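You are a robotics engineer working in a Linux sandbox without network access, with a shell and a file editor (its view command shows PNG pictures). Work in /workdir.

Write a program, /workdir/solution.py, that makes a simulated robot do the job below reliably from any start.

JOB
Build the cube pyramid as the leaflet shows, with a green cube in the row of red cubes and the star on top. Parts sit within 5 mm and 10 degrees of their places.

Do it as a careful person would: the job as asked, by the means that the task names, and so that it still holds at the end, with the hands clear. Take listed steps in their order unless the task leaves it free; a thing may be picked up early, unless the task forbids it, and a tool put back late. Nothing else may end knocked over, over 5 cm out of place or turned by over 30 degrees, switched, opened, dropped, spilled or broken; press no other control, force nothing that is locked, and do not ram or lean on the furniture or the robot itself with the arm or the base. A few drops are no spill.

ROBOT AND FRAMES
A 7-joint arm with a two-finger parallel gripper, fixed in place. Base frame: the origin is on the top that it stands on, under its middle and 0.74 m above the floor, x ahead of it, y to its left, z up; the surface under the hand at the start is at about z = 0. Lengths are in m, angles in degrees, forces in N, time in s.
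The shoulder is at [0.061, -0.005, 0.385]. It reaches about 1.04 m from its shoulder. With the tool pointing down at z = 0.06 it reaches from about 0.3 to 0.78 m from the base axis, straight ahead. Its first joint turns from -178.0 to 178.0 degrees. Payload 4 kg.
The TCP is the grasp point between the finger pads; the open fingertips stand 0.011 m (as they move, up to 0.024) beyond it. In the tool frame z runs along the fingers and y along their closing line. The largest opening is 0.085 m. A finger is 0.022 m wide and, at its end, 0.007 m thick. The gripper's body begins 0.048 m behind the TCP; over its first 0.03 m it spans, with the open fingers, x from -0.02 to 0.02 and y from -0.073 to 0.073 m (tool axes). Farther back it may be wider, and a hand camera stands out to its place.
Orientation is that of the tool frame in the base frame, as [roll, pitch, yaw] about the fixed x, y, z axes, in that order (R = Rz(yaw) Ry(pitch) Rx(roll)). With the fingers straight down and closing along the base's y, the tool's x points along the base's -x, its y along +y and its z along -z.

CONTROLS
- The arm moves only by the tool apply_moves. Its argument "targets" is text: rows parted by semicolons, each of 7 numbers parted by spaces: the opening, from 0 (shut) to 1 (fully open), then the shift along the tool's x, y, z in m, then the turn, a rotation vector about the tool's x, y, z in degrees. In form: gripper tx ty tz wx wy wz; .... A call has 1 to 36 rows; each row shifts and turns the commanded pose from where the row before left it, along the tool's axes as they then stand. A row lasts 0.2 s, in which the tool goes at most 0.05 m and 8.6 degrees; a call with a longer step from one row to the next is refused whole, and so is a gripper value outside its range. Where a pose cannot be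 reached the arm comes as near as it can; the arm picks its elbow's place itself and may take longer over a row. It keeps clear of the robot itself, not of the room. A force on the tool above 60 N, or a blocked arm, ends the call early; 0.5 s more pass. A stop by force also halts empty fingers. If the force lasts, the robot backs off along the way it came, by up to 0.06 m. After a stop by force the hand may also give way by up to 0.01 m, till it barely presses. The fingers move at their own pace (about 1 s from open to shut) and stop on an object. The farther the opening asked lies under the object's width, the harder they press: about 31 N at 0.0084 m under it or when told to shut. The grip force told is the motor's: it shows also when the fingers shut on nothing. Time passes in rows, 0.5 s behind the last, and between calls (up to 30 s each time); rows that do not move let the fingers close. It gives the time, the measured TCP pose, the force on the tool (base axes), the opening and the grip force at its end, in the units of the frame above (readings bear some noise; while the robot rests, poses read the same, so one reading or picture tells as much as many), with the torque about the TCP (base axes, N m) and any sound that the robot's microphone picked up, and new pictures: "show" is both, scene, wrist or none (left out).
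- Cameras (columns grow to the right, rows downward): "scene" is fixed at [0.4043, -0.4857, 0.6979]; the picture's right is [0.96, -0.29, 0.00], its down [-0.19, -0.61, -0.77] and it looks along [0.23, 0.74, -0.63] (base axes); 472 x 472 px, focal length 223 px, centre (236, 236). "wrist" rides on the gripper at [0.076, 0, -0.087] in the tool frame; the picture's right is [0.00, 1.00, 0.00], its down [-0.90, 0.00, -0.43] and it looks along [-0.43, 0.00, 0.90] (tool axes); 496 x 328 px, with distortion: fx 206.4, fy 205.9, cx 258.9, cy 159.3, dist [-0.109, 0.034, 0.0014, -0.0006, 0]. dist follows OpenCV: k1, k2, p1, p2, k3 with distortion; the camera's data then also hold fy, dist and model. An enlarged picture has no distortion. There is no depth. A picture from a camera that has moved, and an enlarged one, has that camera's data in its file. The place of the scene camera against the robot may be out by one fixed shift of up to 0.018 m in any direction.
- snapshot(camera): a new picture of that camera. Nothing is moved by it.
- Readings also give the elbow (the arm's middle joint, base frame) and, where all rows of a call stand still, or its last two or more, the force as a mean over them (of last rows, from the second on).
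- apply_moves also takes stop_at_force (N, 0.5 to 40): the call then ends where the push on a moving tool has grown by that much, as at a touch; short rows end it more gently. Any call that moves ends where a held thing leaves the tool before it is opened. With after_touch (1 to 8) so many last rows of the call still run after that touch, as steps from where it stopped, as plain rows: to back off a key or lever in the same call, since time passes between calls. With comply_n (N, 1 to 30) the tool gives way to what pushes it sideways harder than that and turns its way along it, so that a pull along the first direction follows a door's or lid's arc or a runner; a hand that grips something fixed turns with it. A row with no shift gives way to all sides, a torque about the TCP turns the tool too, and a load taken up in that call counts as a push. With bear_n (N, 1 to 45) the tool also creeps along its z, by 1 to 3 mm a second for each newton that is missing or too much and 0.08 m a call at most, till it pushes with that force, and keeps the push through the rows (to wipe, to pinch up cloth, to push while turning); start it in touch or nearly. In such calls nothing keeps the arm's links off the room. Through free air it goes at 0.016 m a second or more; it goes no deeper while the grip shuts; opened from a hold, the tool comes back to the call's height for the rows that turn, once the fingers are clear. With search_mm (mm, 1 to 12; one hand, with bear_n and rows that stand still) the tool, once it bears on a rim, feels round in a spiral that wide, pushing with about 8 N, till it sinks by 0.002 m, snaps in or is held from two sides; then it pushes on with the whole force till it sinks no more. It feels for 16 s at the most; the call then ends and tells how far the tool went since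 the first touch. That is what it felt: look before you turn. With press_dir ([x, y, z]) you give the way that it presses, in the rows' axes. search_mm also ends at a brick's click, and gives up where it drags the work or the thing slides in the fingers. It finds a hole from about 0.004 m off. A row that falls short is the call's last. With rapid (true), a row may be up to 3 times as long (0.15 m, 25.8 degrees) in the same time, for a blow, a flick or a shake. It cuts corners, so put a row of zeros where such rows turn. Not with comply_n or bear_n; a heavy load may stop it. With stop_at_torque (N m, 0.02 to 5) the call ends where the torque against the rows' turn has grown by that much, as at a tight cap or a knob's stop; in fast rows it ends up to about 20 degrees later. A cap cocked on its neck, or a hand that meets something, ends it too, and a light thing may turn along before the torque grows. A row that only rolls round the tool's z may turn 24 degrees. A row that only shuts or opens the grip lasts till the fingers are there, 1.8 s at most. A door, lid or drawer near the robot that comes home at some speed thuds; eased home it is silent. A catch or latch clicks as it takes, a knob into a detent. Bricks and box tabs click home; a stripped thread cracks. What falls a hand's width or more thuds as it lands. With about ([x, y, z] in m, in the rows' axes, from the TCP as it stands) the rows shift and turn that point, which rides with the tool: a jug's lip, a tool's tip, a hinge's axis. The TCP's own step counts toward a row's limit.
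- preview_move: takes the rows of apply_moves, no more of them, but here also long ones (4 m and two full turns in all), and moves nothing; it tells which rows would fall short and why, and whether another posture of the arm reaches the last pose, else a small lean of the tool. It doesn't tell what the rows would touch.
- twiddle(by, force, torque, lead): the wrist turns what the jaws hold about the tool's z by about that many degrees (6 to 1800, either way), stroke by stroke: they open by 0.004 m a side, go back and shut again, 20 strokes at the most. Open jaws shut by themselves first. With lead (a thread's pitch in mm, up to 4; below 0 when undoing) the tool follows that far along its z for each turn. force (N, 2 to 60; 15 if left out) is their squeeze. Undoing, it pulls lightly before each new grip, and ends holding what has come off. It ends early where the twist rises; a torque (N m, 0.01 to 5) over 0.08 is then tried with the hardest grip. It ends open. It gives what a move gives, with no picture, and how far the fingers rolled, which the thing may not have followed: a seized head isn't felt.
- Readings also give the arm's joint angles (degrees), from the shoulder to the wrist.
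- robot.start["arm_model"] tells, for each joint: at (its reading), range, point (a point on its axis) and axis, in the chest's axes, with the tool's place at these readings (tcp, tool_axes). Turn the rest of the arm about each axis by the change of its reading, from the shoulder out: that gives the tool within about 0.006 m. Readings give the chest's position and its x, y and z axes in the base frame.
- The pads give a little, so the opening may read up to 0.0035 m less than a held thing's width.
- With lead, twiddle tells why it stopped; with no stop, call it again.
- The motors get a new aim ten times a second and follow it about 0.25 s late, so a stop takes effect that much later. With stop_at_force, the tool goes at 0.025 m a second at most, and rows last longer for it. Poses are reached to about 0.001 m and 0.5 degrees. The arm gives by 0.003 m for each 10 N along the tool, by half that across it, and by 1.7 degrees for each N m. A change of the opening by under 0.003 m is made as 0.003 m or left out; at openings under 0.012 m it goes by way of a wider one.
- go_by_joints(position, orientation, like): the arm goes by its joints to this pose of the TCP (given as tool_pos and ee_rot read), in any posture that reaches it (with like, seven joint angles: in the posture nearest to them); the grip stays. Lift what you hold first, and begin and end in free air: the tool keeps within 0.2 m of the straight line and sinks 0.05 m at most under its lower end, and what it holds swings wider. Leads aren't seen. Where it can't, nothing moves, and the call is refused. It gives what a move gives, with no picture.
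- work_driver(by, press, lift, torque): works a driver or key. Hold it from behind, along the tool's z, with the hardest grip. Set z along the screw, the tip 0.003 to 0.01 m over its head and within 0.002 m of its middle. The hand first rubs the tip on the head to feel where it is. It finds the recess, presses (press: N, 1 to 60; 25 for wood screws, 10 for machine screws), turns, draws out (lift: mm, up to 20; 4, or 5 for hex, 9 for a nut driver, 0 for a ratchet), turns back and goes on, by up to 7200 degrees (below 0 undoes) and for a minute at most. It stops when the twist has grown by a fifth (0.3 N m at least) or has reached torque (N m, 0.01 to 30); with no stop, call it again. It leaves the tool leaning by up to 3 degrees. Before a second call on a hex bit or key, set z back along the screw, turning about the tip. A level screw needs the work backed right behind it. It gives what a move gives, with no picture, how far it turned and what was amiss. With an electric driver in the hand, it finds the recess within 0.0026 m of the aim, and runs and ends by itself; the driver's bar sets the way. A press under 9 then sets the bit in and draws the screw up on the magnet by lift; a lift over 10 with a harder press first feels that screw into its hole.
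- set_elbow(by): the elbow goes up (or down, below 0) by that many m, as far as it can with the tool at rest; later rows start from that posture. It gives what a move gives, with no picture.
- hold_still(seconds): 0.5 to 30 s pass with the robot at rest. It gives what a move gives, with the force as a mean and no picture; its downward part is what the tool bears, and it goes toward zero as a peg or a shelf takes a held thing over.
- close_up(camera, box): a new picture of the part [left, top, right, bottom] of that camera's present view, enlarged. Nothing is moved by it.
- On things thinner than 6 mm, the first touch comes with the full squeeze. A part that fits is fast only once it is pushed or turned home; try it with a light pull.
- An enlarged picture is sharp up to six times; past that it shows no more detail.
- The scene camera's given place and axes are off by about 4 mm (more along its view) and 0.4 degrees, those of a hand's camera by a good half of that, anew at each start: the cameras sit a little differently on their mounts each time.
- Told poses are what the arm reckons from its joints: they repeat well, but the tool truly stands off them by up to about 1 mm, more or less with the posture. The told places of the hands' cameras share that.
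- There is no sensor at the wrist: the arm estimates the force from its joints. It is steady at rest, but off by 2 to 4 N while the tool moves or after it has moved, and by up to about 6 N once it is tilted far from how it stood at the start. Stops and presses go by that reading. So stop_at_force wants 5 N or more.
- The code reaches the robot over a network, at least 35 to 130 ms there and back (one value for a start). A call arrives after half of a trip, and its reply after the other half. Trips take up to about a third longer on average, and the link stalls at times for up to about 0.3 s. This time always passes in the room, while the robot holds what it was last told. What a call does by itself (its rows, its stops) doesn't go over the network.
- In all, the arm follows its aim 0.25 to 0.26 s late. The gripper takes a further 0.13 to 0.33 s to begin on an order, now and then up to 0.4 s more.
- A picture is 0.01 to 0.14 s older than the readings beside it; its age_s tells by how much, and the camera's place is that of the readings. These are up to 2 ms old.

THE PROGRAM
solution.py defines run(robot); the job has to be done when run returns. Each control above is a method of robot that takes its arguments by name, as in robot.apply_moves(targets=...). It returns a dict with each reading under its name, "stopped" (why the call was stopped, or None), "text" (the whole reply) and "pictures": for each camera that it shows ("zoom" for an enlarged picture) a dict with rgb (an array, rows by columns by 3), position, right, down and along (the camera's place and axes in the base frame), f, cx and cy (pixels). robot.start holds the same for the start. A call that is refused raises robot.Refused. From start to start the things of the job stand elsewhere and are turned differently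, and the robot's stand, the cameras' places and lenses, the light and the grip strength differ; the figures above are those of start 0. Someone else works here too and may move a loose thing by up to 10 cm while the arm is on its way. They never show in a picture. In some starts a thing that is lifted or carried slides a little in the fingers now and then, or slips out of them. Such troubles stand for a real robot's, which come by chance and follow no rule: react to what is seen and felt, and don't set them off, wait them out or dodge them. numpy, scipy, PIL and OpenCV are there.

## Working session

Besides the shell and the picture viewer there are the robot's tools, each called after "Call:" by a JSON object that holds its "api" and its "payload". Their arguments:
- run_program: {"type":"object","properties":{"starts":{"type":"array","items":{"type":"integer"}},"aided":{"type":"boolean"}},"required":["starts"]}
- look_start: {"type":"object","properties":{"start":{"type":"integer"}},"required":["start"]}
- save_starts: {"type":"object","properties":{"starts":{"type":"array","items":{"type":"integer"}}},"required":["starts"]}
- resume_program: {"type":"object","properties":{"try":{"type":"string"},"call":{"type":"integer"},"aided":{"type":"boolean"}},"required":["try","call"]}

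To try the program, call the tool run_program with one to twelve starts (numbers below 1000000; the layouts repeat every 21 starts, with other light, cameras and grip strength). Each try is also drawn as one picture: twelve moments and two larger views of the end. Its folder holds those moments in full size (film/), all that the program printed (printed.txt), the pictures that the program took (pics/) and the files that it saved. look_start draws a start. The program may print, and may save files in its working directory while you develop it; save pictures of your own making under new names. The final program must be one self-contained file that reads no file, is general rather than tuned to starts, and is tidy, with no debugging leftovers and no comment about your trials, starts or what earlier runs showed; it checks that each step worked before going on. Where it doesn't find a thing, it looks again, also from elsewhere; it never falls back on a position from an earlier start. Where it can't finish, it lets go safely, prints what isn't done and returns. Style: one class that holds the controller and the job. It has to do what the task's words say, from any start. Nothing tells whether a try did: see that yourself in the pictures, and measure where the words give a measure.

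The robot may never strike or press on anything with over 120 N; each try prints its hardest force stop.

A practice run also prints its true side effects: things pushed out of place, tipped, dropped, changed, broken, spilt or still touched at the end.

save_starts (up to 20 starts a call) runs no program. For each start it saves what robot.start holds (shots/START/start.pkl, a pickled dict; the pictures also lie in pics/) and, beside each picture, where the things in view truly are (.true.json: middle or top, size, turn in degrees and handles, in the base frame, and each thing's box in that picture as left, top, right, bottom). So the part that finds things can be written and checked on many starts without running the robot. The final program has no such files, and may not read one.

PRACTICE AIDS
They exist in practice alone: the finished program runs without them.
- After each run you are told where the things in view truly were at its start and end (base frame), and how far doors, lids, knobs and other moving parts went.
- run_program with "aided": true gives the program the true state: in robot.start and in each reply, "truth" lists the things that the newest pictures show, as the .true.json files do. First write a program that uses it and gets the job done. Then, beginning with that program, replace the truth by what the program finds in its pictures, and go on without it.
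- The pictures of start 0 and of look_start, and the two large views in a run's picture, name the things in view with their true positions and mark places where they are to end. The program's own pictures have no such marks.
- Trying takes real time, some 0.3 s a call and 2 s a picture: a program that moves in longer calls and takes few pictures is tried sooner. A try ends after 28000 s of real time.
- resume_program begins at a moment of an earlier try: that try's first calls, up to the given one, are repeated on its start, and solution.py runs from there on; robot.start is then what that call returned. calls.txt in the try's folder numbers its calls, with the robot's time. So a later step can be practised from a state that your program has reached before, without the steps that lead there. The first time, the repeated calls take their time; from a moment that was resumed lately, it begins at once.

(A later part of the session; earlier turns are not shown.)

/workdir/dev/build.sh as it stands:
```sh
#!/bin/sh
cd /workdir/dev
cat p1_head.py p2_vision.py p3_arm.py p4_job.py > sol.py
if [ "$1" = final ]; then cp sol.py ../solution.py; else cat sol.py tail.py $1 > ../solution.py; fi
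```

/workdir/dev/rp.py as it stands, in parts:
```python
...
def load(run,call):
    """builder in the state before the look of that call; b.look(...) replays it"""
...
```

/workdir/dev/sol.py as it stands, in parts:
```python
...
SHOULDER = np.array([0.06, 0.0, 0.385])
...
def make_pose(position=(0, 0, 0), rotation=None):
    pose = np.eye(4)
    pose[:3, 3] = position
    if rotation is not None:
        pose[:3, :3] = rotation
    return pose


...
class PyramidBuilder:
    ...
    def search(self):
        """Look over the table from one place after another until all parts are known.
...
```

View /workdir/runs/027_start55/film.png

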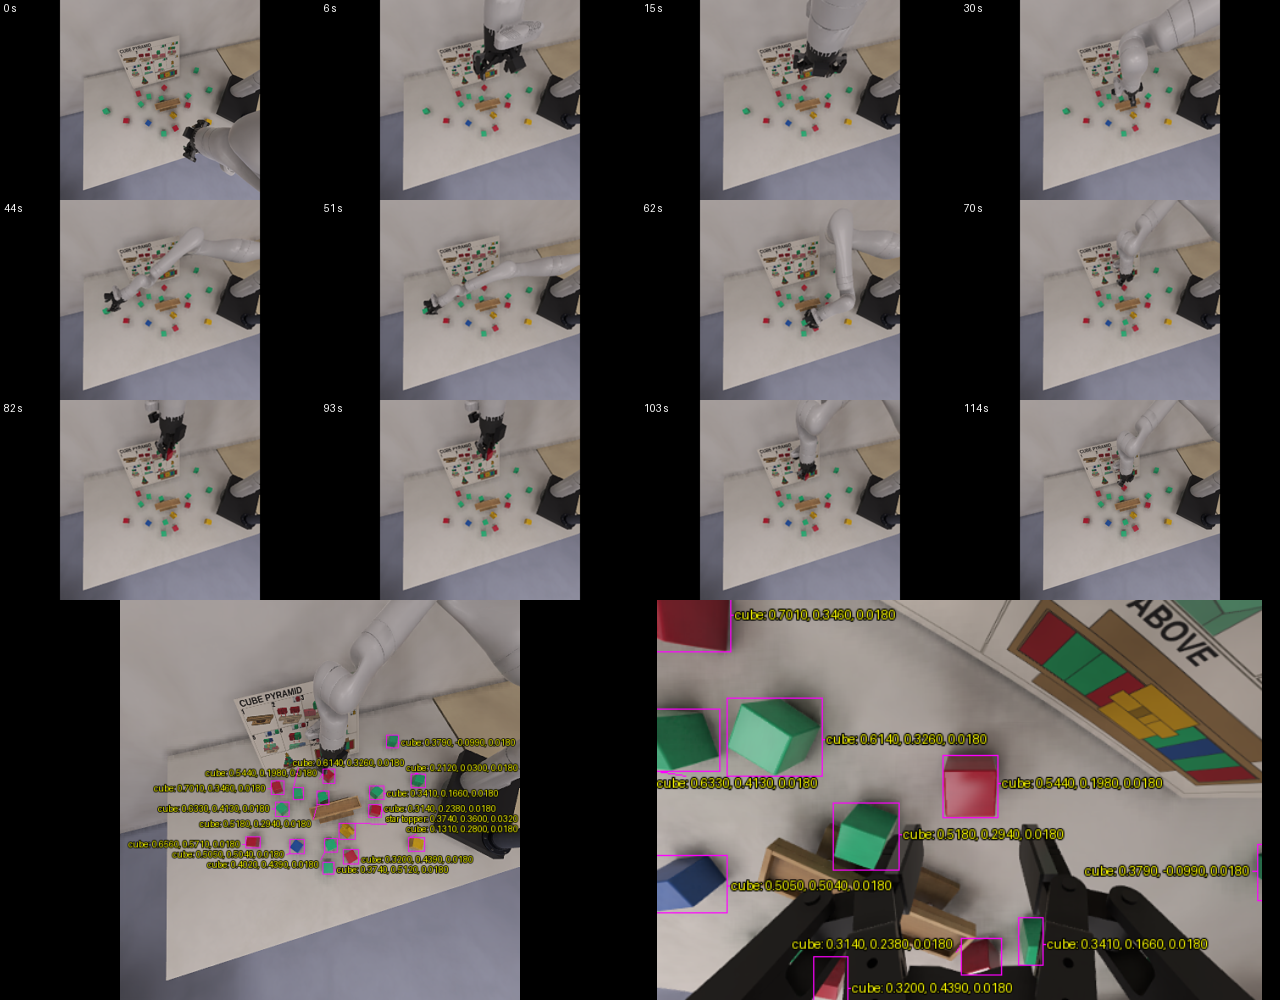

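```bash
cd /workdir/dev; ./build.sh; grep -h -A3 UNWIND ../runs/0[12]*/log.txt | grep -E "UNWIND|unwound" | cut -c1-90 | paste - - | awk '{print}' | cut -c1-190 | head -70
```

```text
[374 561s] UNWIND [28.5, 85.5, 94.4, 65.5, 92.1, -96.0, -53.0]	[376 575s]   unwound [13.0, 13.9, -1.4, 94.4, 0.6, 71.6, -0.2] time: 574.8 tool_pos: [0.44
[346 472s] UNWIND [35.0, 57.9, -14.5, 69.8, 18.9, 58.1, 38.0]	[361 497s] UNWIND [38.1, 60.8, -15.4, 62.8, 19.4, 62.4, 36.8]
[363 504s]   unwound [23.5, 14.1, -6.9, 94.3, 1.9, 71.5, -1.7] time: 503.8 tool_pos: [0.40	
```

Call:
{"api": "run_program", "payload": {"starts": [55,62,70]}}

```text
start 55: the program ran to its end; ended at 111 s after 79 calls; force stops 0; side effects: none; picture: runs/028_start55/film.png
truly, at the start (base frame, m): cube middle [0.656, 0.571, 0.018], turned 28.0 degrees; cube middle [0.701, 0.346, 0.018], turned -41.0 degrees; cube middle [0.212, 0.03, 0.018], turned -174.0 degrees; cube middle [0.544, 0.197, 0.018], turned 77.0 degrees; cube middle [0.32, 0.439, 0.018], turned -31.0 degrees; cube middle [0.374, 0.512, 0.018], turned 123.0 degrees; cube middle [0.131, 0.28, 0.018], turned -80.0 degrees; cube middle [0.614, 0.326, 0.018], turned -51.0 degrees; cube middle [0.341, 0.166, 0.018], turned -14.0 degrees; cube middle [0.379, -0.099, 0.018], turned 15.0 degrees; cube middle [0.518, 0.294, 0.018], turned -127.0 degrees; cube middle [0.505, 0.504, 0.018], turned 175.0 degrees; cube middle [0.314, 0.238, 0.018], turned -166.0 degrees; cube middle [0.833, 0.589, 0.018], turned -26.0 degrees; cube middle [0.633, 0.413, 0.018], turned 72.0 degrees; star topper middle [0.374, 0.36, 0.032], turned 168.0 degrees
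truly, at the end (base frame, m): cube middle [0.656, 0.571, 0.018], turned 28.0 degrees; cube middle [0.701, 0.346, 0.018], turned -41.0 degrees; cube middle [0.212, 0.03, 0.018], turned -174.0 degrees; cube middle [0.544, 0.196, 0.018], turned 77.0 degrees; cube middle [0.32, 0.439, 0.018], turned -31.0 degrees; cube middle [0.374, 0.512, 0.018], turned 123.0 degrees; cube middle [0.131, 0.28, 0.018], turned -80.0 degrees; cube middle [0.614, 0.326, 0.018], turned -51.0 degrees; cube middle [0.341, 0.166, 0.018], turned -14.0 degrees; cube middle [0.379, -0.099, 0.018], turned 15.0 degrees; cube middle [0.518, 0.294, 0.018], turned -127.0 degrees; cube middle [0.505, 0.504, 0.018], turned 175.0 degrees; cube middle [0.314, 0.238, 0.018], turned -166.0 degrees; cube middle [0.401, 0.438, 0.018], turned -38.0 degrees; cube middle [0.633, 0.413, 0.018], turned 72.0 degrees; star topper middle [0.374, 0.36, 0.032], turned 168.0 degrees
Setback: it found no way there; nothing moved.
Setback: it found no way there; nothing moved.
Setback: it found no way there; nothing moved.
Setback: it found no way there; nothing moved.
Setback: it found no way there; nothing moved.
Setback: it found no way there; nothing moved.
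Setback: it found no way there; nothing moved.
Setback: it found no way there; nothing moved.
Setback: it found no way there; nothing moved.
Setback: it found no way there; nothing moved.
Setback: it found no way there; nothing moved.
Setback: it found no way there; nothing moved.
Setback: it found no way there; nothing moved.
Setback: it found no way there; nothing moved.
Setback: it found no way there; nothing moved.
Not done: red cube 1 of row 1, red cube 2 of row 1, red cube 5 of row 1, red cube 4 of row 1, green cube 3 of row 1, green cube 1 of row 2, yellow cube 2 of row 2, green cube 3 of row 2, green cube 4 of row 2, green cube 1 of row 3, green cube 2 of row 3, blue cube 3 of row 3, red cube 1 of row 4, green cube 2 of row 4, green cube 1 of row 5, star

start 62: the program ran to its end; ended at 533 s after 377 calls; force stops 0; side effects: none; picture: runs/028_start62/film.png
truly, at the start (base frame, m): cube middle [0.757, 0.324, 0.018], turned -48.0 degrees; cube middle [0.663, 0.294, 0.018], turned 105.0 degrees; cube middle [0.417, 0.15, 0.018], turned -167.0 degrees; cube middle [0.444, 0.272, 0.018], turned -113.0 degrees; cube middle [0.676, 0.123, 0.018], turned -113.0 degrees; cube middle [0.873, 0.216, 0.018], turned -38.0 degrees; cube middle [0.444, 0.069, 0.018], turned 149.0 degrees; cube middle [0.677, 0.213, 0.018], turned -52.0 degrees; cube middle [0.212, -0.053, 0.018], turned 92.0 degrees; cube middle [0.492, 0.012, 0.018], turned 84.0 degrees; cube middle [0.795, 0.394, 0.018], turned 85.0 degrees; cube middle [0.604, 0.261, 0.018], turned 70.0 degrees; cube middle [0.375, -0.16, 0.018], turned 60.0 degrees; cube middle [0.574, 0.066, 0.018], turned -59.0 degrees; cube middle [0.565, 0.329, 0.018], turned 28.0 degrees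; star topper middle [0.428, -0.116, 0.032], turned 56.0 degrees
truly, at the end (base frame, m): cube middle [0.496, 0.143, 0.054], turned -45.0 degrees; cube middle [0.47, 0.118, 0.054], turned 135.0 degrees; cube middle [0.524, 0.17, 0.054], turned 135.0 degrees; cube middle [0.576, 0.223, 0.054], turned -135.0 degrees; cube middle [0.55, 0.197, 0.054], turned -45.0 degrees; cube middle [0.51, 0.156, 0.162], turned 45.0 degrees; cube middle [0.537, 0.183, 0.09], turned 135.0 degrees; cube middle [0.51, 0.157, 0.09], turned -45.0 degrees; cube middle [0.524, 0.17, 0.198], turned 135.0 degrees; cube middle [0.551, 0.196, 0.126], turned 135.0 degrees; cube middle [0.484, 0.13, 0.09], turned 135.0 degrees; cube middle [0.497, 0.143, 0.126], turned 45.0 degrees; cube middle [0.537, 0.182, 0.162], turned 135.0 degrees; cube middle [0.564, 0.21, 0.09], turned -45.0 degrees; cube middle [0.525, 0.17, 0.126], turned 45.0 degrees; star topper middle [0.524, 0.169, 0.239], turned 44.0 degrees
The pyramid stands, with the star on top.

start 70: the program ran to its end; ended at 495 s after 343 calls; force stops 0; side effects: none; picture: runs/028_start70/film.png
truly, at the start (base frame, m): cube middle [0.266, 0.386, 0.018], turned -37.0 degrees; cube middle [0.439, 0.176, 0.018], turned 105.0 degrees; cube middle [0.792, 0.307, 0.018], turned 121.0 degrees; cube middle [0.674, 0.334, 0.018], turned -63.0 degrees; cube middle [0.564, 0.324, 0.018], turned -6.0 degrees; cube middle [0.076, 0.397, 0.018], turned 89.0 degrees; cube middle [0.721, 0.119, 0.018], turned 75.0 degrees; cube middle [0.065, 0.315, 0.018], turned -99.0 degrees; cube middle [0.335, 0.331, 0.018], turned -79.0 degrees; cube middle [0.702, 0.256, 0.018], turned -82.0 degrees; cube middle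 [0.188, 0.412, 0.018], turned 116.0 degrees; cube middle [0.416, 0.348, 0.018], turned -16.0 degrees; cube middle [0.766, 0.224, 0.018], turned 145.0 degrees; cube middle [0.436, 0.063, 0.018], turned 7.0 degrees; cube middle [0.264, 0.155, 0.018], turned -119.0 degrees; star topper middle [0.501, 0.316, 0.032], turned -101.0 degrees
truly, at the end (base frame, m): cube middle [0.492, 0.25, 0.162], turned -90.0 degrees; cube middle [0.472, 0.25, 0.054], turned 0.0 degrees; cube middle [0.474, 0.25, 0.126], turned 90.0 degrees; cube middle [0.584, 0.25, 0.054], turned -90.0 degrees; cube middle [0.435, 0.251, 0.054], turned 0.0 degrees; cube middle [0.51, 0.251, 0.198], turned 0.0 degrees; cube middle [0.492, 0.25, 0.09], turned 90.0 degrees; cube middle [0.529, 0.25, 0.162], turned -180.0 degrees; cube middle [0.454, 0.251, 0.09], turned -90.0 degrees; cube middle [0.511, 0.25, 0.054], turned -91.0 degrees; cube middle [0.511, 0.251, 0.126], turned 0.0 degrees; cube middle [0.548, 0.25, 0.126], turned -90.0 degrees; cube middle [0.548, 0.251, 0.054], turned 90.0 degrees; cube middle [0.53, 0.25, 0.09], turned 0.0 degrees; cube middle [0.567, 0.25, 0.09], turned -180.0 degrees; star topper middle [0.511, 0.251, 0.239], turned -180.0 degrees
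The pyramid stands, with the star on top.
```

```bash
cd /workdir/runs; grep -vE "rim|grip " 028_start55/log.txt | sed -n 1,50p | cut -c1-200; echo; grep -vE "rim|grip " 028_start62/log.txt | sed -n 10,75p | cut -c1-200
```

```text
[3 2s]  move 5  [280.2, 465.9, 330.2] [180.0, -0.0] err [0.0, -0.3, 0.2] j [59, 32, -9, 78, 5, 71, 112] e 743 w 85.3 f [0.1, -0.6, -1.3]
[5 5s]  move 11  [457.1, 309.9, 419.6] [143.0, 8.6] err [-0.5, -0.2, -0.4] j [33, 29, 0, 66, -8, 88, 111] e 753 w 85.3 f [-0.7, -1.1, 2.9]
[8 10s]  move 18  [457.5, 310.2, 420.0] [38.0, 8.4] err [-0.1, 0.1, 0.0] j [53, 21, 22, 79, -9, 73, 8] e 776 w 85.3 f [-1.7, 0.2, 1.6]
[11 14s]  move 18  [457.0, 310.6, 419.7] [-67.0, 8.8] err [-0.6, 0.5, -0.3] j [68, 34, 48, 67, -15, 89, -92] e 733 w 85.3 f [-1.4, -1.0, 2.8]
[14 18s]  move 11  [427.8, 374.0, 183.9] [-67.4, 17.0] err [0.3, -0.9, -0.2] j [76, 54, 44, 80, -20, 65, -102] e 630 w 85.3 f [-1.7, 0.0, 0.8]
[17 26s]  move 18  [448.4, 309.1, 199.0] [38.0, -6.0] err [0.2, -0.0, 0.1] j [42, 42, 7, 86, -5, 58, 4] e 699 w 85.3 f [0.3, 1.5, 0.0]
[20 32s]  move 18  [506.2, 271.2, 184.5] [142.9, 17.2] err [-0.1, 0.1, 0.4] j [5, 52, -33, 78, 11, 62, 109] e 644 w 85.3 f [-2.1, 2.0, 1.0]
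[21 32s] CAL mount [0.5, -1.3, 1.4] [1.3, 1.1, 0.2] stand [452.9, 311.4] -134.93 leaflet [626.9, 171.3, 0.0] yaw -130.2 tilt 0.0
[21 32s]   NEW 16
[21 32s] PICK green@[832.9, 589.5, 18.0] yaw 62.7 tilt 0.0 for None
[23 41s]  move 17  [793.1, 540.6, 107.9] [50.6, 64.9] err [0.3, 0.1, 0.1] j [11, 93, -60, 52, -18, -9, 87] e 367 w 62.4 f [-0.1, -0.6, 2.4]
[25 42s]  move 3  [793.0, 538.2, 107.8] [51.1, 64.9] err [-0.3, 0.0, 0.0] j [11, 93, -60, 52, -18, -8, 87] e 367 w 62.4 f [-1.2, -0.8, 3.6]
[26 47s]  move 19 F [824.9, 576.8, 30.8] [51.1, 65.0] err [0.3, -0.0, 1.0] j [25, 105, -58, 18, -17, 9, 84] e 283 w 62.4 f [0.9, 0.4, 4.3]
[27 48s]  move 1  [824.7, 576.9, 30.7] [51.2, 64.9] err [0.1, 0.1, 0.9] j [25, 105, -58, 18, -17, 9, 84] e 283 w 35.9 f [1.2, 0.7, 3.9]
[28 50s]  move 6  [792.9, 537.7, 108.2] [51.2, 64.9] err [-0.4, -0.5, 0.4] j [10, 94, -62, 52, -21, -8, 92] e 364 w 35.9 f [0.9, -0.5, 4.3]
[28 50s] SET DOWN
[30 54s]  move 15  [383.8, 415.3, 118.0] [51.9, 40.1] err [0.1, 0.6, -1.1] j [11, 74, -64, 128, -42, -64, 73] e 509 w 35.9 f [0.6, -1.6, 1.1]
[33 56s]  move 3  [382.5, 413.3, 120.0] [51.9, 40.1] err [0.1, 0.3, -0.2] j [11, 73, -64, 128, -42, -64, 73] e 511 w 35.9 f [0.6, -2.8, 0.5]
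[34 60s]  move 17 F [399.3, 435.8, 41.8] [52.4, 39.9] err [-0.5, 0.5, -0.4] j [13, 84, -57, 121, -32, -62, 74] e 437 w 35.9 f [-1.1, -0.9, 4.4]
[35 61s]  move 1  [399.5, 435.6, 41.8] [52.3, 39.9] err [-0.3, 0.3, -0.4] j [13, 84, -57, 121, -32, -62, 74] e 437 w 49.9 f [-0.8, -1.3, 4.2]
[36 63s]  move 6  [382.8, 412.8, 119.0] [52.3, 39.9] err [0.4, -0.2, -1.2] j [10, 73, -64, 128, -42, -63, 74] e 511 w 49.9 f [0.2, -0.1, 1.1]
[37 63s]   RELEASED seen [-52.3, -125.1, 18.0] 7.1 tilt 0.0 span 0.22 filled 0
[37 63s] PICK red@[544.7, 196.5, 18.0] yaw 73.2 tilt 0.0 for red cube 1 of row 1
[39 67s]  move 14  [543.9, 196.4, 111.1] [-16.7, -0.1] err [-0.8, -0.1, 0.1] j [-11, 71, -68, 89, -111, -70, 93] e 525 w 55.9 f [-0.3, 1.2, 1.7]
[41 68s]  move 3  [543.4, 196.4, 111.0] [-13.4, -0.1] err [0.1, -0.2, 0.0] j [-11, 72, -68, 89, -110, -69, 96] e 524 w 55.9 f [1.1, -0.5, 1.2]
[42 72s]  move 16 F [543.7, 196.2, 32.6] [-13.4, 0.1] err [0.4, -0.4, -0.4] j [-10, 78, -63, 89, -103, -64, 93] e 474 w 55.9 f [-1.4, -0.1, 1.2]
[43 74s]  move 1  [543.8, 196.2, 32.6] [-13.4, 0.1] err [0.5, -0.4, -0.4] j [-10, 78, -63, 89, -103, -64, 93] e 474 w 35.9 f [-1.7, -0.6, 1.7]
[44 76s]  move 6  [543.0, 196.8, 110.4] [-13.4, -0.1] err [-0.3, 0.2, -0.6] j [-11, 72, -68, 89, -110, -70, 96] e 522 w 35.9 f [0.2, 0.2, -0.6]
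[44 76s] PLACE red cube 1 of row 1
[44 76s] UNWIND [-10.8, 71.8, -68.5, 88.8, -109.9, -70.3, 95.6]
[45 79s]  move 11  [543.4, 196.6, 381.0] [-13.4, -0.1] err [0.3, -0.1, 1.0] j [-10, 52, -81, 68, -129, -97, 109] e 650 w 35.9 f [0.6, -0.8, -0.7]
[46 79s] SET DOWN
[46 79s] UNWIND [-10.0, 51.8, -81.0, 68.4, -128.6, -96.8, 109.0]
[47 80s]  move 1  [543.5, 196.8, 379.3] [-13.3, -0.1] err [0.1, 0.2, -0.7] j [-10, 52, -81, 69, -128, -97, 109] e 649 w 35.9 f [0.0, -0.5, -0.1]
[48 80s] SET DOWN
[48 80s] UNWIND [-10.0, 51.9, -81.0, 68.6, -128.5, -96.6, 109.0]
[49 80s]  move 1  [543.4, 196.8, 379.5] [-13.4, -0.1] err [-0.1, 0.0, -0.5] j [-10, 52, -81, 69, -128, -97, 109] e 649 w 35.9 f [-0.2, -0.5, -0.1]
[50 80s] SET DOWN
[50 80s] UNWIND [-10.0, 51.9, -81.0, 68.6, -128.5, -96.6, 109.0]
[51 82s]  move 1  [543.4, 196.5, 380.3] [-13.3, -0.1] err [0.0, -0.3, 0.3] j [-10, 52, -81, 68, -128, -97, 109] e 650 w 35.9 f [0.2, -0.4, -0.1]
[52 82s] SET DOWN
[52 82s] UNWIND [-10.0, 51.9, -81.0, 68.4, -128.5, -96.8, 109.0]
[53 82s]  move 1  [543.5, 196.5, 380.2] [-13.4, -0.1] err [0.1, 0.0, 0.2] j [-10, 52, -81, 68, -128, -97, 109] e 650 w 35.9 f [0.2, -0.5, -0.2]
[54 82s] SET DOWN
[54 82s] UNWIND [-10.0, 51.9, -81.0, 68.4, -128.5, -96.7, 109.0]
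[55 84s]  move 1  [543.5, 196.5, 380.2] [-13.4, -0.1] err [0.0, 0.0, 0.2] j [-10, 52, -81, 68, -128, -97, 109] e 650 w 35.9 f [0.0, -0.6, -0.2]
[56 84s] SET DOWN
[56 84s] UNWIND [-10.0, 51.9, -81.0, 68.4, -128.5, -96.7, 109.0]
[57 84s]  move 1  [543.5, 196.5, 380.2] [-13.4, -0.1] err [0.0, 0.0, 0.2] j [-10, 52, -81, 68, -128, -97, 109] e 650 w 35.9 f [0.0, -0.8, 0.1]
[58 84s] SET DOWN

[21 32s]   NEW yellow@[431.2, -101.7, 18.0] yaw 53.2 tilt 0.0
[21 32s] SEARCH missing 2
[23 38s]  move 15  [446.3, 67.8, 118.2] [45.2, -0.2] err [0.3, -0.3, 0.2] j [-10, 43, -29, 116, 39, 31, -2] e 696 w 85.1 f [0.7, 1.6, 3.4]
[26 41s]  move 9  [430.7, -101.6, 118.0] [45.2, -0.2] err [-0.5, 0.1, -0.0] j [-36, 43, -30, 118, 41, 31, 22] e 697 w 85.1 f [1.2, 2.0, 3.1]
[27 41s]   GONE yellow@[431.2, -101.7, 18.0] yaw 53.2 tilt 0.0
[27 41s]   NEW red@[375.0, -160.7, 18.0] yaw 59.6 tilt 0.0
[27 41s]   NEW yellow*@[428.4, -116.6, 31.5] yaw 56.4 tilt 0.0
[27 41s] PICK green@[796.5, 392.3, 18.0] yaw -2.7 tilt 0.0 for None
[29 46s]  move 20  [773.9, 393.2, 113.7] [-3.0, 25.2] err [1.0, -0.2, 1.6] j [33, 76, -5, 32, 25, 54, -48] e 490 w 56.4 f [-0.1, 0.5, 2.4]
[31 48s]  move 3  [772.2, 395.5, 112.1] [-4.5, 25.2] err [0.5, -0.3, -0.0] j [34, 76, -5, 31, 25, 55, -50] e 485 w 56.4 f [-0.5, -1.7, 1.6]
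[32 51s]  move 16 F [788.7, 394.2, 33.4] [-4.9, 25.1] err [-0.2, -0.2, -0.7] j [34, 88, -4, 18, 24, 56, -48] e 399 w 56.4 f [1.3, 0.7, 2.0]
[33 53s]  move 1  [788.7, 394.3, 34.1] [-5.0, 24.8] err [-0.2, -0.1, -0.0] j [33, 88, -5, 18, 24, 56, -48] e 401 w 36.0 f [-0.7, 0.9, 3.0]
[34 55s]  move 6  [771.8, 395.1, 111.6] [-5.0, 24.8] err [0.1, -0.7, -0.5] j [34, 76, -4, 30, 24, 55, -50] e 484 w 36.0 f [-0.1, 2.1, 2.0]
[34 55s] SET DOWN
[36 58s]  move 12  [486.6, 313.7, 112.7] [36.2, 25.0] err [0.5, -1.1, 0.6] j [41, 44, 7, 116, 42, -7, -44] e 688 w 36.0 f [1.0, 0.9, 4.0]
[39 60s]  move 3  [485.8, 314.5, 112.4] [36.7, 25.0] err [-0.2, -0.2, 0.4] j [41, 44, 7, 116, 42, -7, -43] e 688 w 36.0 f [0.2, 1.1, 1.0]
[40 64s]  move 17 F [500.4, 325.9, 34.2] [36.7, 25.1] err [0.4, 1.0, 0.2] j [46, 56, 14, 112, 39, -16, -44] e 616 w 36.0 f [0.1, 2.3, 3.0]
[41 65s]  move 1  [500.1, 325.1, 33.4] [36.7, 25.1] err [0.1, 0.2, -0.6] j [46, 56, 14, 112, 39, -17, -44] e 616 w 50.2 f [-0.1, 2.2, 2.2]
[42 67s]  move 6  [486.0, 314.5, 111.8] [36.7, 25.1] err [-0.0, -0.2, -0.2] j [41, 44, 7, 116, 43, -7, -44] e 687 w 50.2 f [-0.3, 1.4, 1.0]
[43 67s]   RELEASED seen [-99.4, -125.1, 18.0] -8.5 tilt 0.0 span 0.2 filled 0
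[43 67s] PICK green@[873.9, 215.4, 18.0] yaw 52.2 tilt 0.0 for None
[45 72s]  move 14  [841.7, 235.3, 110.8] [-32.0, 40.0] err [0.1, -0.2, -0.5] j [35, 79, 25, 35, 16, 50, -74] e 462 w 58.7 f [0.7, 1.7, 3.3]
[47 73s]  move 3  [841.4, 236.2, 110.5] [-31.5, 40.0] err [0.4, -0.4, -0.8] j [35, 79, 24, 36, 16, 50, -74] e 464 w 58.7 f [0.9, 1.7, 2.9]
[48 77s]  move 17 F [864.8, 221.4, 32.2] [-31.5, 40.0] err [-0.4, -0.3, -1.1] j [31, 91, 25, 21, 15, 52, -74] e 378 w 58.7 f [-2.5, 1.7, 2.9]
[49 78s]  move 1  [864.8, 221.6, 32.7] [-31.9, 40.0] err [-0.4, -0.1, -0.6] j [31, 91, 25, 20, 15, 53, -74] e 375 w 36.0 f [-1.9, 0.7, 1.4]
[50 80s]  move 6  [840.8, 236.3, 109.9] [-31.8, 40.1] err [-0.2, -0.3, -1.4] j [36, 79, 25, 36, 16, 50, -74] e 464 w 36.0 f [0.3, 2.6, 2.9]
[50 80s] SET DOWN
[52 86s]  move 19  [389.7, -33.5, 111.1] [44.0, 40.0] err [-0.0, 0.1, 0.4] j [-10, 61, 47, 144, 82, -81, 8] e 588 w 36.0 f [-0.5, 0.0, 0.7]
[55 87s]  move 3  [388.8, -33.9, 110.1] [44.0, 40.0] err [-0.1, 0.5, -0.2] j [-10, 61, 47, 144, 82, -81, 9] e 586 w 36.0 f [0.7, 2.1, 0.3]
[56 91s]  move 17 F [408.7, -15.0, 31.7] [43.6, 39.9] err [-0.7, -0.3, -0.6] j [-7, 74, 37, 139, 66, -84, 12] e 494 w 36.0 f [0.4, 2.2, 2.5]
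[57 92s]  move 1  [408.7, -15.0, 31.7] [43.6, 39.9] err [-0.7, -0.3, -0.6] j [-7, 74, 37, 139, 66, -84, 12] e 494 w 50.2 f [0.4, 1.6, 3.5]
[58 94s]  move 6  [387.9, -34.2, 109.6] [43.5, 39.9] err [-1.0, 0.2, -0.7] j [-10, 61, 47, 144, 81, -81, 9] e 585 w 50.2 f [-1.2, -0.8, 0.5]
[59 94s]   RELEASED seen [201.2, 49.9, 18.0] -1.1 tilt 0.0 span 0.21 filled 0
[59 94s] PICK red@[443.9, 271.5, 18.0] yaw 66.9 tilt 0.0 for red cube 1 of row 1
[59 94s] UNWIND [-9.7, 61.0, 46.9, 144.2, 81.2, -81.3, 9.3]
[60 97s]  move 11  [388.0, -33.8, 380.1] [43.5, 39.9] err [-0.3, 0.5, 0.1] j [26, -4, 67, 128, 136, -58, -70] e 805 w 56.1 f [0.4, 0.7, -0.8]
[61 107s]   unwound [15.8, 14.0, -5.1, 94.4, 1.1, 71.4, -1.2] time: 106.8 tool_pos: [0.4353, 0.1378, 0.3849] ee_rot: [-179.8, -0.2, 20.0] contact_force: [1.5, 0.8, 1.8] ft_torque: [0.02, 0.07, -0.09] 
[63 110s]  move 12  [442.9, 270.6, 110.9] [67.1, -0.3] err [-1.0, -0.9, -0.1] j [26, 46, -14, 101, 18, 35, 16] e 678 w 56.1 f [1.0, 1.8, 2.2]
[65 112s]  move 3  [443.9, 270.9, 110.8] [67.6, -0.1] err [0.2, -1.1, -0.2] j [26, 46, -14, 101, 18, 35, 17] e 677 w 56.1 f [2.9, 1.5, 2.2]
[66 115s]  move 16 F [443.4, 271.3, 31.6] [67.7, -0.1] err [-0.3, -0.7, -1.4] j [28, 56, -11, 101, 20, 26, 15] e 624 w 56.1 f [0.4, -1.0, 4.0]
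[67 117s]  move 1  [443.5, 271.3, 31.7] [67.7, -0.1] err [-0.2, -0.7, -1.3] j [28, 56, -11, 101, 20, 26, 15] e 624 w 36.0 f [0.2, -0.9, 4.1]
[68 119s]  move 6  [443.3, 270.8, 110.2] [67.7, 0.0] err [-0.4, -1.2, -0.8] j [26, 46, -14, 101, 18, 35, 17] e 677 w 36.0 f [0.9, 2.2, 1.2]
[68 119s] PLACE red cube 1 of row 1
[70 121s]  move 7  [533.3, 264.8, 118.6] [45.4, 0.0] err [0.2, 0.0, -0.1] j [24, 51, -10, 85, 11, 45, 8] e 651 w 36.0 f [-0.8, 1.2, 1.3]
[72 123s]  move 5  [572.9, 220.0, 118.4] [44.9, -0.1] err [-0.9, -0.1, -0.6] j [17, 53, -10, 82, 11, 47, 14] e 642 w 36.0 f [0.7, 3.5, 1.9]
[74 124s]  move 3  [574.0, 220.6, 118.5] [44.9, -0.1] err [0.5, 0.3, -0.5] j [18, 53, -10, 81, 11, 47, 14] e 641 w 36.0 f [0.6, 3.2, 0.9]
[75 126s]  move 9 F [574.3, 220.3, 77.7] [44.9, -0.1] err [0.5, -0.2, -0.0] j [18, 57, -9, 82, 12, 43, 13] e 617 w 36.0 f [-0.3, 0.4, 3.6]
[75 126s]   lower ok to 9.5 at [0.7, -0.0, 9.7] in stand [-72.4, 0.5, 63.7] f [-0.3, 0.4, 3.6] [-0.02, -0.07, 0.07]
[77 128s]  move 3  [573.5, 219.7, 77.8] [44.9, 0.0] err [0.3, -0.7, 0.5] j [18, 56, -9, 82, 12, 43, 13] e 618 w 36.0 f [1.6, 0.6, 2.0]
[78 129s]  move 3  [572.8, 220.5, 77.4] [44.9, -0.1] err [-0.4, 0.1, 0.1] j [18, 56, -9, 82, 12, 43, 13] e 618 w 36.0 f [2.6, 0.0, 1.3]
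[79 130s]  move 4 F [573.0, 220.7, 69.6] [44.9, -0.1] err [0.0, 0.2, -0.6] j [18, 57, -9, 82, 12, 42, 13] e 613 w 36.0 f [1.0, 0.8, 4.0]
[79 130s]   lower ok to 2.5 at [-0.2, 0.3, 1.8] in stand [-72.0, -0.4, 55.8] f [1.0, 0.8, 4.0] [-0.1, 0.1, -0.01]
[80 132s]  move 3  [574.9, 221.9, 69.4] [44.9, -0.1] err [-0.2, -0.4, -0.9] j [18, 58, -9, 81, 12, 42, 13] e 611 w 36.0 f [-0.6, 1.0, 3.8]
[81 132s]  move 2 F [575.7, 222.1, 67.9] [44.9, -0.1] err [0.7, 0.0, 0.8] j [18, 58, -9, 81, 12, 42, 13] e 610 w 36.0 f [0.3, 1.4, 4.1]
[81 132s]   lower ok to -1.0 at [0.6, -0.2, 0.1] in stand [-74.9, 0.6, 54.1] f [0.3, 1.4, 4.1] [-0.22, 0.01, 0.01]
[82 134s]  move 1  [575.6, 222.1, 67.8] [45.4, -0.1] err [0.6, 0.0, 0.7] j [18, 58, -9, 81, 12, 42, 14] e 610 w 50.2 f [-0.1, 0.5, 4.1]
[83 136s]  move 6  [575.6, 222.4, 145.6] [45.4, -0.1] err [0.6, 0.3, 0.5] j [17, 50, -11, 80, 11, 51, 14] e 654 w 50.2 f [1.6, 0.5, 1.7]
[84 136s]   RELEASED seen [-74.7, 0.4, 54.0] 0.4 tilt 0.0 span 0.19 filled 1
[84 136s] PICK red@[676.1, 122.4, 18.0] yaw 67.5 tilt 0.0 for red cube 2 of row 1
[86 140s]  move 13  [676.2, 122.5, 111.3] [-22.4, 0.1] err [0.1, 0.1, 0.3] j [14, 60, 6, 63, -6, 57, -30] e 594 w 56.1 f [1.3, 0.3, 1.8]
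[88 141s]  move 3  [675.4, 123.8, 111.2] [-24.2, 0.1] err [-0.3, 0.8, 0.2] j [14, 60, 6, 64, -6, 56, -32] e 594 w 56.1 f [0.1, 1.2, 1.6]
[89 145s]  move 16 F [675.7, 123.7, 32.8] [-24.2, 0.1] err [0.0, 0.7, -0.2] j [14, 67, 6, 63, -7, 50, -31] e 546 w 56.1 f [0.7, -0.3, 3.5]
[90 146s]  move 1  [675.5, 123.7, 32.7] [-24.2, 0.1] err [-0.2, 0.7, -0.3] j [14, 67, 6, 63, -7, 50, -31] e 547 w 36.0 f [0.5, -0.2, 3.9]
[91 148s]  move 6  [675.8, 123.0, 111.1] [-24.2, 0.1] err [0.1, -0.0, 0.1] j [14, 60, 6, 63, -6, 57, -32] e 594 w 36.0 f [0.5, 0.4, 1.0]
[91 148s] PLACE red cube 2 of row 1
[93 151s]  move 13  [592.2, 154.2, 119.5] [44.9, -0.1] err [0.4, 0.3, -0.2] j [10, 52, -11, 82, 12, 47, 20] e 644 w 36.0 f [-0.7, 0.3, 2.1]
```

```bash
cd /workdir/dev; python3 - <<'EOF'
import pickle
s=pickle.load(open('/workdir/shots/13/start.pkl','rb'))
print(s.keys()); 
import pprint; pprint.pprint(s['arm_model'],width=170); print(s['chest position'],s['chest axes'], s['joint angles'], s['tool_pos'], s['ee_rot'])
EOF
cat mkres.py; cat probe.py; grep -hE " move " ../runs/02[0-58]*/log.txt | python3 -c "
import sys,re,numpy as np
J=np.array([eval(re.search(r' j (\[.*?\])',l).group(1)) for l in sys.stdin])
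print(len(J)); print(np.percentile(J,[0,0.1,1,50,99,99.9,100],axis=0).round())
print((J[:,5]<0).mean(), ((J[:,5]<0)&(abs(J[:,4])>75)).mean())"
```

```text
dict_keys(['stopped', 'text', 'time', 'tool_pos', 'ee_rot', 'contact_force', 'ft_torque', 'gripper_width', 'gripper_force', 'joint angles', 'elbow', 'chest position', 'chest axes', 'pictures', 'arm_model'])
{'at': [-22.77, 38.51, -56.47, 83.44, 32.46, 75.27, 143.9],
 'axis': [[0.0, 0.0, 1.0],
          [0.387, 0.9221, 0.0],
          [-0.5742, 0.241, -0.7825],
          [-0.3876, 0.7618, 0.5191],
          [-0.782, -0.5699, 0.2524],
          [-0.589, 0.8081, -0.0003],
          [-0.0017, -0.0009, 1.0]],
 'point': [[0.06, 0.0, -0.1283],
           [0.0579, -0.005, 0.0],
           [0.1762, -0.0615, 0.1647],
           [0.2946, -0.1074, 0.3326],
           [0.4551, 0.0163, 0.2833],
           [0.5378, 0.0768, 0.2565],
           [0.538, 0.0771, 0.0891]],
 'range': [[-175.0, 175.0], [-126.0, 126.0], [-175.0, 175.0], [2.0, 145.0], [-175.0, 175.0], [-117.0, 117.0], [-175.0, 175.0]],
 'slides': [False, False, False, False, False, False, False],
 'tcp': [0.5382, 0.0772, -0.053],
 'tool_axes': [[-1.0, 0.0003, -0.0017], [0.0003, 1.0, 0.0009], [0.0017, 0.0009, -1.0]]}
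[-0.0002, 0.0003, 0.3848] [[1.0, 0.0004, 0.0], [-0.0004, 1.0, 0.0], [0.0, 0.0, 1.0]] [-22.8, 38.5, -56.5, 83.4, 32.5, 75.3, 143.9] [0.5382, 0.0772, 0.3318] [179.9, 0.1, -180.0]
"""mkres.py RUN CALL [extra]: dev build that resumes from the state before that look"""
import sys,base64,os
from rp import *
run,call=sys.argv[1],int(sys.argv[2])
S=states(run); st=next(s for s in S if s['call']==call)
b=load(run,[s for s in S if len(s['parts'])>=15][0]['call']); b.choose_spots()
def plain(x):
    if isinstance(x,np.ndarray): return ('A',x.tolist())
    if isinstance(x,dict): return {k:plain(v) for k,v in x.items()}
    if isinstance(x,list): return [plain(v) for v in x]
    if isinstance(x,np.generic): return x.item()
    return x
st=dict(st,spots=[np.array(s) for s in b.spots])
open('resume.py','w').write(f'''

_ST = {plain(st)!r}
def _un(x):
    if isinstance(x, tuple): return np.array(x[1])
    if isinstance(x, dict): return {{k: _un(v) for k, v in x.items()}}
    if isinstance(x, list): return [_un(v) for v in x]
    return x
_init = PyramidBuilder.__init__
def _resume(self, robot):
    _init(self, robot); st = _un(_ST)
    def part(d):
        sh = STAR_SHAPE if d["star"] else CUBE_SHAPE
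        return Record(colour=d["colour"], shape=sh, pose=d["pose"], span=d["span"], grip=d["grip"], gripped=d["gripped"], slid=d["slid"], hold=sh.holds[d["hold"]])
    for k in ("mount", "doubt", "stand", "leaflet", "spots"): setattr(self, k, st[k])
    self.parts = [part(d) for d in st["parts"]]; self.held = st["held"] and part(st["held"])
    self.opening = 0.0 if self.held else min(self.width, FULL_OPENING); self.match_slots(); self.review_due = True
PyramidBuilder.__init__ = _resume
''')
os.system('./build.sh "resume.py '+' '.join(sys.argv[3:])+'"')

def run(robot):
    global grasp_choices
    b=PyramidBuilder(_Proxy(robot)); _S.m0=b.mount
    b.survey()
    old=grasp_choices
    cubes=sorted([p for p in b.parts if p.shape is CUBE_SHAPE],key=lambda p:-min(distance(p.pose,q.pose) for q in without(b.parts,p))+(abs(np.linalg.norm(p.pose[:2,3])-.5)>.2))
    for part,(skew,back,lean) in zip(cubes,[(8,.015,0),(16,.015,0),(24,.015,0),(32,.015,0),(40,.015,0),(24,.024,0),(24,.024,30),(-32,.024,30),(16,.024,55)]):
        def choices(part,plain):
            if plain: yield from old(part,plain); return
            for pose in sorted(alike_poses(part.shape,part.pose),key=lambda p:abs(wrap(yaw_of(p)-bearing_of(p[:3,3])))):
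                tool=tool_pose(pose[:3,3]+0.006*abs(np.sin(np.radians(lean)))*UP,yaw_of(pose)+np.radians(skew),np.radians(lean))
                tool=shifted(tool,-back*tool[:3,2])
                if abs(wrist_roll(tool))<MOST_ROLL and link_poses(tool):
                    yield Record(tool=tool,part_pose=pose,hold=part.shape.holds[0],opening=.036+.03*abs(np.radians(skew))+.01)
        grasp_choices=choices
        so=b.set_opening
        def sop(o):
            so(o)
            if o==0: print('skew',skew,back,lean,'width',b.width,b.force)
        b.set_opening=sop
        ok=b.attempt(lambda:b.pick(part,None))
        b.set_opening=so
        if b.held:
            g=b.held.grip.copy(); b.look(HELD_BOX)
            print('  held',b.width,_mm(b.held.grip[:3,3]-g[:3,3]),_dg(angle_between(g,b.held.grip)),round(_S.fit.share,2))
            b.attempt(b.set_down)
10493
[[-101.   -4.  -93.   16. -129. -110. -154.]
 [ -84.    8.  -81.   19. -128.  -97. -142.]
 [ -63.   18.  -54.   24.  -63.  -19.  -95.]
 [  26.   46.    0.  101.    0.   42.  -15.]
 [  89.   84.   56.  140.   62.   85.  102.]
 [ 108.   94.   69.  142.  108.   98.  139.]
 [ 113.  110.   94.  144.  136.  110.  146.]]
0.03640522252930525 0.0027637472600781474
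```

```bash
cd /workdir/dev; cat > t50.py <<'EOF'
import pickle, numpy as np
from sol import *
s=pickle.load(open('/workdir/shots/13/start.pkl','rb')); M=s['arm_model']
def fk(q):
    pose=make_pose(s['chest position'],np.transpose(s['chest axes']))
    for point,axis,a in zip(M['point'],M['axis'],np.radians(np.array(q)-M['at'])):
        R=Rotation.from_rotvec(np.array(axis)*a).as_matrix()
        pose=pose@make_pose(point-R@point,R)
    return pose@make_pose(M['tcp'],Rotation.from_matrix(np.transpose(M['tool_axes'])).as_matrix())
def path(a,b,n=21):
    P=np.array([fk(np.array(a)+(np.array(b)-a)*t)[:3,3] for t in np.linspace(0,1,n)])
    d=P[-1]-P[0]; t=np.clip((P-P[0])@d/(d@d+1e-9),0,1)
    dev=np.linalg.norm(P-P[0]-t[:,None]*d,axis=1).max()
    return f"dev {dev:.3f} sink {min(P[0,2],P[-1,2])-P[:,2].min():.3f} z {P[:,2].min():.2f}..{P[:,2].max():.2f} r {np.linalg.norm(P[:,:2]-SHOULDER[:2],axis=1).min():.2f}..{np.linalg.norm(P[:,:2]-SHOULDER[:2],axis=1).max():.2f} bearing {np.degrees(np.arctan2(P[:,1],P[:,0]-.06)).round()[::4]}"
if __name__=='__main__':
    print(fk([-10, 52, -81, 68, -129, -97, 109]).round(3), fk([15.8, 14.0, -5.1, 94.4, 1.1, 71.4, -1.2]).round(3))
    for q,b in ([-10, 52, -81, 68, -129, -97, 109],38),([26, -4, 67, 128, 136, -58, -70],20),([10, 73, -64, 128, -42, -63, 74],38):
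        home=[b,14,0,94,0,72,0]
        print(q); print('  direct',path(q,home))
        for t in ([0,0,110],[0,0,125],[-10,0,125],[10,0,110]):
            v=[b,*t,*q[4:]]; w=[b,*t,q[4]/2,0,q[6]/2]
            print('  via',t,path(q,v)); print('        ',path(v,home))
EOF
python3 t50.py
```

```text
[[ 0.972 -0.237 -0.012  0.543]
 [-0.237 -0.972  0.001  0.197]
 [-0.012  0.002 -1.     0.381]
 [ 0.     0.     0.     1.   ]] [[ 0.94   0.341  0.003  0.435]
 [ 0.341 -0.94   0.005  0.138]
 [ 0.004 -0.003 -1.     0.385]
 [ 0.     0.     0.     1.   ]]
[-10, 52, -81, 68, -129, -97, 109]
  direct dev 0.392 sink 0.001 z 0.38..0.58 r 0.40..0.79 bearing [22. 24. 33. 46. 51. 38.]
  via [0, 0, 110] dev 0.018 sink 0.003 z 0.38..0.53 r 0.31..0.52 bearing [ 22.  21.  17.  10.   1. -13.]
         dev 0.354 sink 0.000 z 0.39..0.64 r 0.31..0.65 bearing [-13.   6.  24.  40.  47.  38.]
  via [0, 0, 125] dev 0.027 sink 0.009 z 0.37..0.49 r 0.26..0.52 bearing [ 22.  21.  15.   6.  -7. -26.]
         dev 0.283 sink 0.000 z 0.39..0.56 r 0.26..0.62 bearing [-26.   2.  24.  40.  47.  38.]
  via [-10, 0, 125] dev 0.035 sink 0.001 z 0.38..0.51 r 0.26..0.52 bearing [ 22.  21.  15.   6.  -9. -30.]
         dev 0.309 sink 0.000 z 0.39..0.62 r 0.26..0.61 bearing [-30.   1.  23.  40.  47.  38.]
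  via [10, 0, 110] dev 0.032 sink 0.014 z 0.37..0.49 r 0.32..0.52 bearing [ 22.  21.  17.  10.   2. -10.]
         dev 0.332 sink 0.000 z 0.39..0.58 r 0.32..0.67 bearing [-10.   7.  25.  40.  47.  38.]
[26, -4, 67, 128, 136, -58, -70]
  direct dev 0.305 sink 0.000 z 0.38..0.53 r 0.33..0.59 bearing [ -6. -10. -12. -12.  -3.  20.]
  via [0, 0, 110] dev 0.044 sink 0.000 z 0.38..0.46 r 0.33..0.43 bearing [-6.  4. 13. 24. 35. 46.]
         dev 0.310 sink 0.000 z 0.39..0.60 r 0.40..0.64 bearing [46. 36. 23. 12.  9. 20.]
  via [0, 0, 125] dev 0.043 sink 0.000 z 0.38..0.38 r 0.33..0.34 bearing [-6.  6. 17. 29. 41. 53.]
         dev 0.239 sink 0.000 z 0.38..0.52 r 0.34..0.60 bearing [53. 38. 23. 12.  9. 20.]
  via [-10, 0, 125] dev 0.044 sink 0.000 z 0.38..0.43 r 0.33..0.34 bearing [-6.  6. 17. 29. 41. 53.]
         dev 0.261 sink 0.000 z 0.39..0.57 r 0.34..0.59 bearing [53. 38. 23. 12.  9. 20.]
  via [10, 0, 110] dev 0.043 sink 0.000 z 0.38..0.40 r 0.33..0.43 bearing [-6.  4. 13. 24. 34. 45.]
         dev 0.293 sink 0.000 z 0.39..0.54 r 0.40..0.65 bearing [45. 35. 23. 12.  9. 20.]
[10, 73, -64, 128, -42, -63, 74]
  direct dev 0.092 sink 0.000 z 0.12..0.39 r 0.40..0.57 bearing [51. 57. 58. 56. 49. 38.]
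  via [0, 0, 110] dev 0.151 sink 0.000 z 0.12..0.84 r 0.53..0.65 bearing [51. 43. 36. 31. 26. 18.]
         dev 0.210 sink 0.000 z 0.39..0.84 r 0.40..0.64 bearing [18. 29. 36. 41. 42. 38.]
  via [0, 0, 125] dev 0.109 sink 0.000 z 0.12..0.71 r 0.52..0.61 bearing [51. 44. 37. 31. 26. 18.]
         dev 0.182 sink 0.001 z 0.38..0.71 r 0.40..0.61 bearing [18. 28. 36. 41. 42. 38.]
  via [-10, 0, 125] dev 0.133 sink 0.000 z 0.12..0.79 r 0.46..0.60 bearing [51. 43. 36. 31. 25. 15.]
         dev 0.194 sink 0.000 z 0.39..0.79 r 0.40..0.59 bearing [15. 28. 36. 41. 42. 38.]
  via [10, 0, 110] dev 0.126 sink 0.000 z 0.12..0.75 r 0.53..0.66 bearing [51. 43. 36. 31. 26. 20.]
         dev 0.196 sink 0.001 z 0.39..0.75 r 0.40..0.67 bearing [20. 29. 36. 41. 42. 38.]
```

```bash
cd /workdir/dev; cat > t51.py <<'EOF'
import re,glob,numpy as np
for f in sorted(glob.glob('/workdir/runs/0[12]*/log.txt')):
    prev=None; mark=False
    for l in open(f):
        if re.search(r'PICK|PLACE|SET DOWN|SEARCH|REVIEW',l): mark=True
        if 'UNWIND' in l: prev=None
        m=re.search(r' move (\d+) .*? j (\[.*?\])',l)
        if not m: continue
        q=eval(m.group(2))
        if prev and prev[5]<-10 and int(m.group(1))>6 and ' F ' not in l: print(f.split('/')[3], prev[2:], '->', q[2:], 'FLIP' if q[5]<0 and abs(q[4])>75 else '')
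        prev=q; mark=False
EOF
python3 t51.py | cut -c1-100
```

```text
016_start11 [-17, 138, 59, -19, 15] -> [-33, 83, 36, 50, 10] 
016_start18 [12, 120, 28, -16, -31] -> [-38, 84, 42, 52, 5] 
016_start20 [36, 136, -51, -14, -35] -> [-19, 101, 24, 36, 11] 
018_start13 [-31, 86, -116, -101, 3] -> [-72, 89, -107, -73, 91] FLIP
018_start13 [-72, 89, -107, -73, 94] -> [-77, 74, -105, -81, 149] FLIP
018_start13 [-79, 76, -106, -83, 143] -> [-71, 124, -102, -62, 78] FLIP
018_start13 [-70, 124, -102, -60, 77] -> [-73, 86, -107, -75, 131] FLIP
018_start13 [-74, 84, -110, -77, 140] -> [-73, 92, -105, -73, 127] FLIP
018_start13 [-73, 91, -106, -74, 127] -> [-74, 110, -105, -69, 116] FLIP
019_start13 [-57, 54, 31, -11, 38] -> [-66, 121, 61, 20, 61] 
020_start0 [-58, 141, -47, -24, -45] -> [52, 135, -18, -92, -70] 
020_start0 [52, 134, -18, -92, -70] -> [94, 66, 92, -96, -53] FLIP
020_start0 [86, 40, 113, -110, -67] -> [20, 65, -20, 60, -78] 
020_start3 [-6, 139, 22, -27, 6] -> [-52, 114, 53, 28, 29] 
020_start4 [30, 135, -14, -104, -40] -> [49, 67, -47, 68, -62] 
021_start3 [-4, 139, 23, -27, 4] -> [-37, 98, 19, 61, -18] 
021_start3 [-11, 140, -6, -56, 10] -> [56, 92, -54, 60, -48] 
022_start10 [28, 96, -2, -13, -34] -> [0, 43, 3, 58, -16] 
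022_start11 [10, 140, 10, -34, -12] -> [-45, 137, -31, -11, 108] 
022_start11 [-44, 137, -30, -11, 106] -> [24, 84, -26, 48, 55] 
022_start12 [-9, 121, -19, -17, 22] -> [-16, 83, 19, 46, 61] 
022_start12 [15, 107, 57, -12, -62] -> [-26, 45, 19, 110, -11] 
023_start12 [-9, 121, -18, -17, 20] -> [-18, 82, 20, 47, 60] 
024_start12 [-8, 121, -16, -17, 19] -> [-18, 83, 19, 46, 61] 
024_start13 [-18, 129, -15, -39, 22] -> [38, 91, -41, 50, -3] 
024_start13 [-20, 139, -36, -22, 36] -> [-14, 105, -10, 62, 82] 
024_start13 [0, 140, -2, -18, 1] -> [-36, 122, 55, 30, 68] 
024_start13 [5, 139, 2, -56, -5] -> [52, 90, -51, 58, -51] 
024_start18 [11, 120, 25, -16, -28] -> [-37, 84, 41, 52, 6] 
024_start20 [-28, 142, 55, -21, 37] -> [-20, 101, 25, 36, 11] 
024_start20 [0, 141, 0, -66, 2] -> [-50, 85, 51, 59, 38] 
025_start28 [2, 143, 0, -68, -1] -> [-2, 93, 2, 41, -1] 
025_start33 [-4, 121, -6, -16, 7] -> [7, 84, -7, 44, -9] 
028_start55 [-64, 128, -42, -63, 74] -> [-68, 89, -111, -70, 93] FLIP
028_start62 [67, 128, 136, -58, -70] -> [-14, 101, 18, 35, 16] 
```

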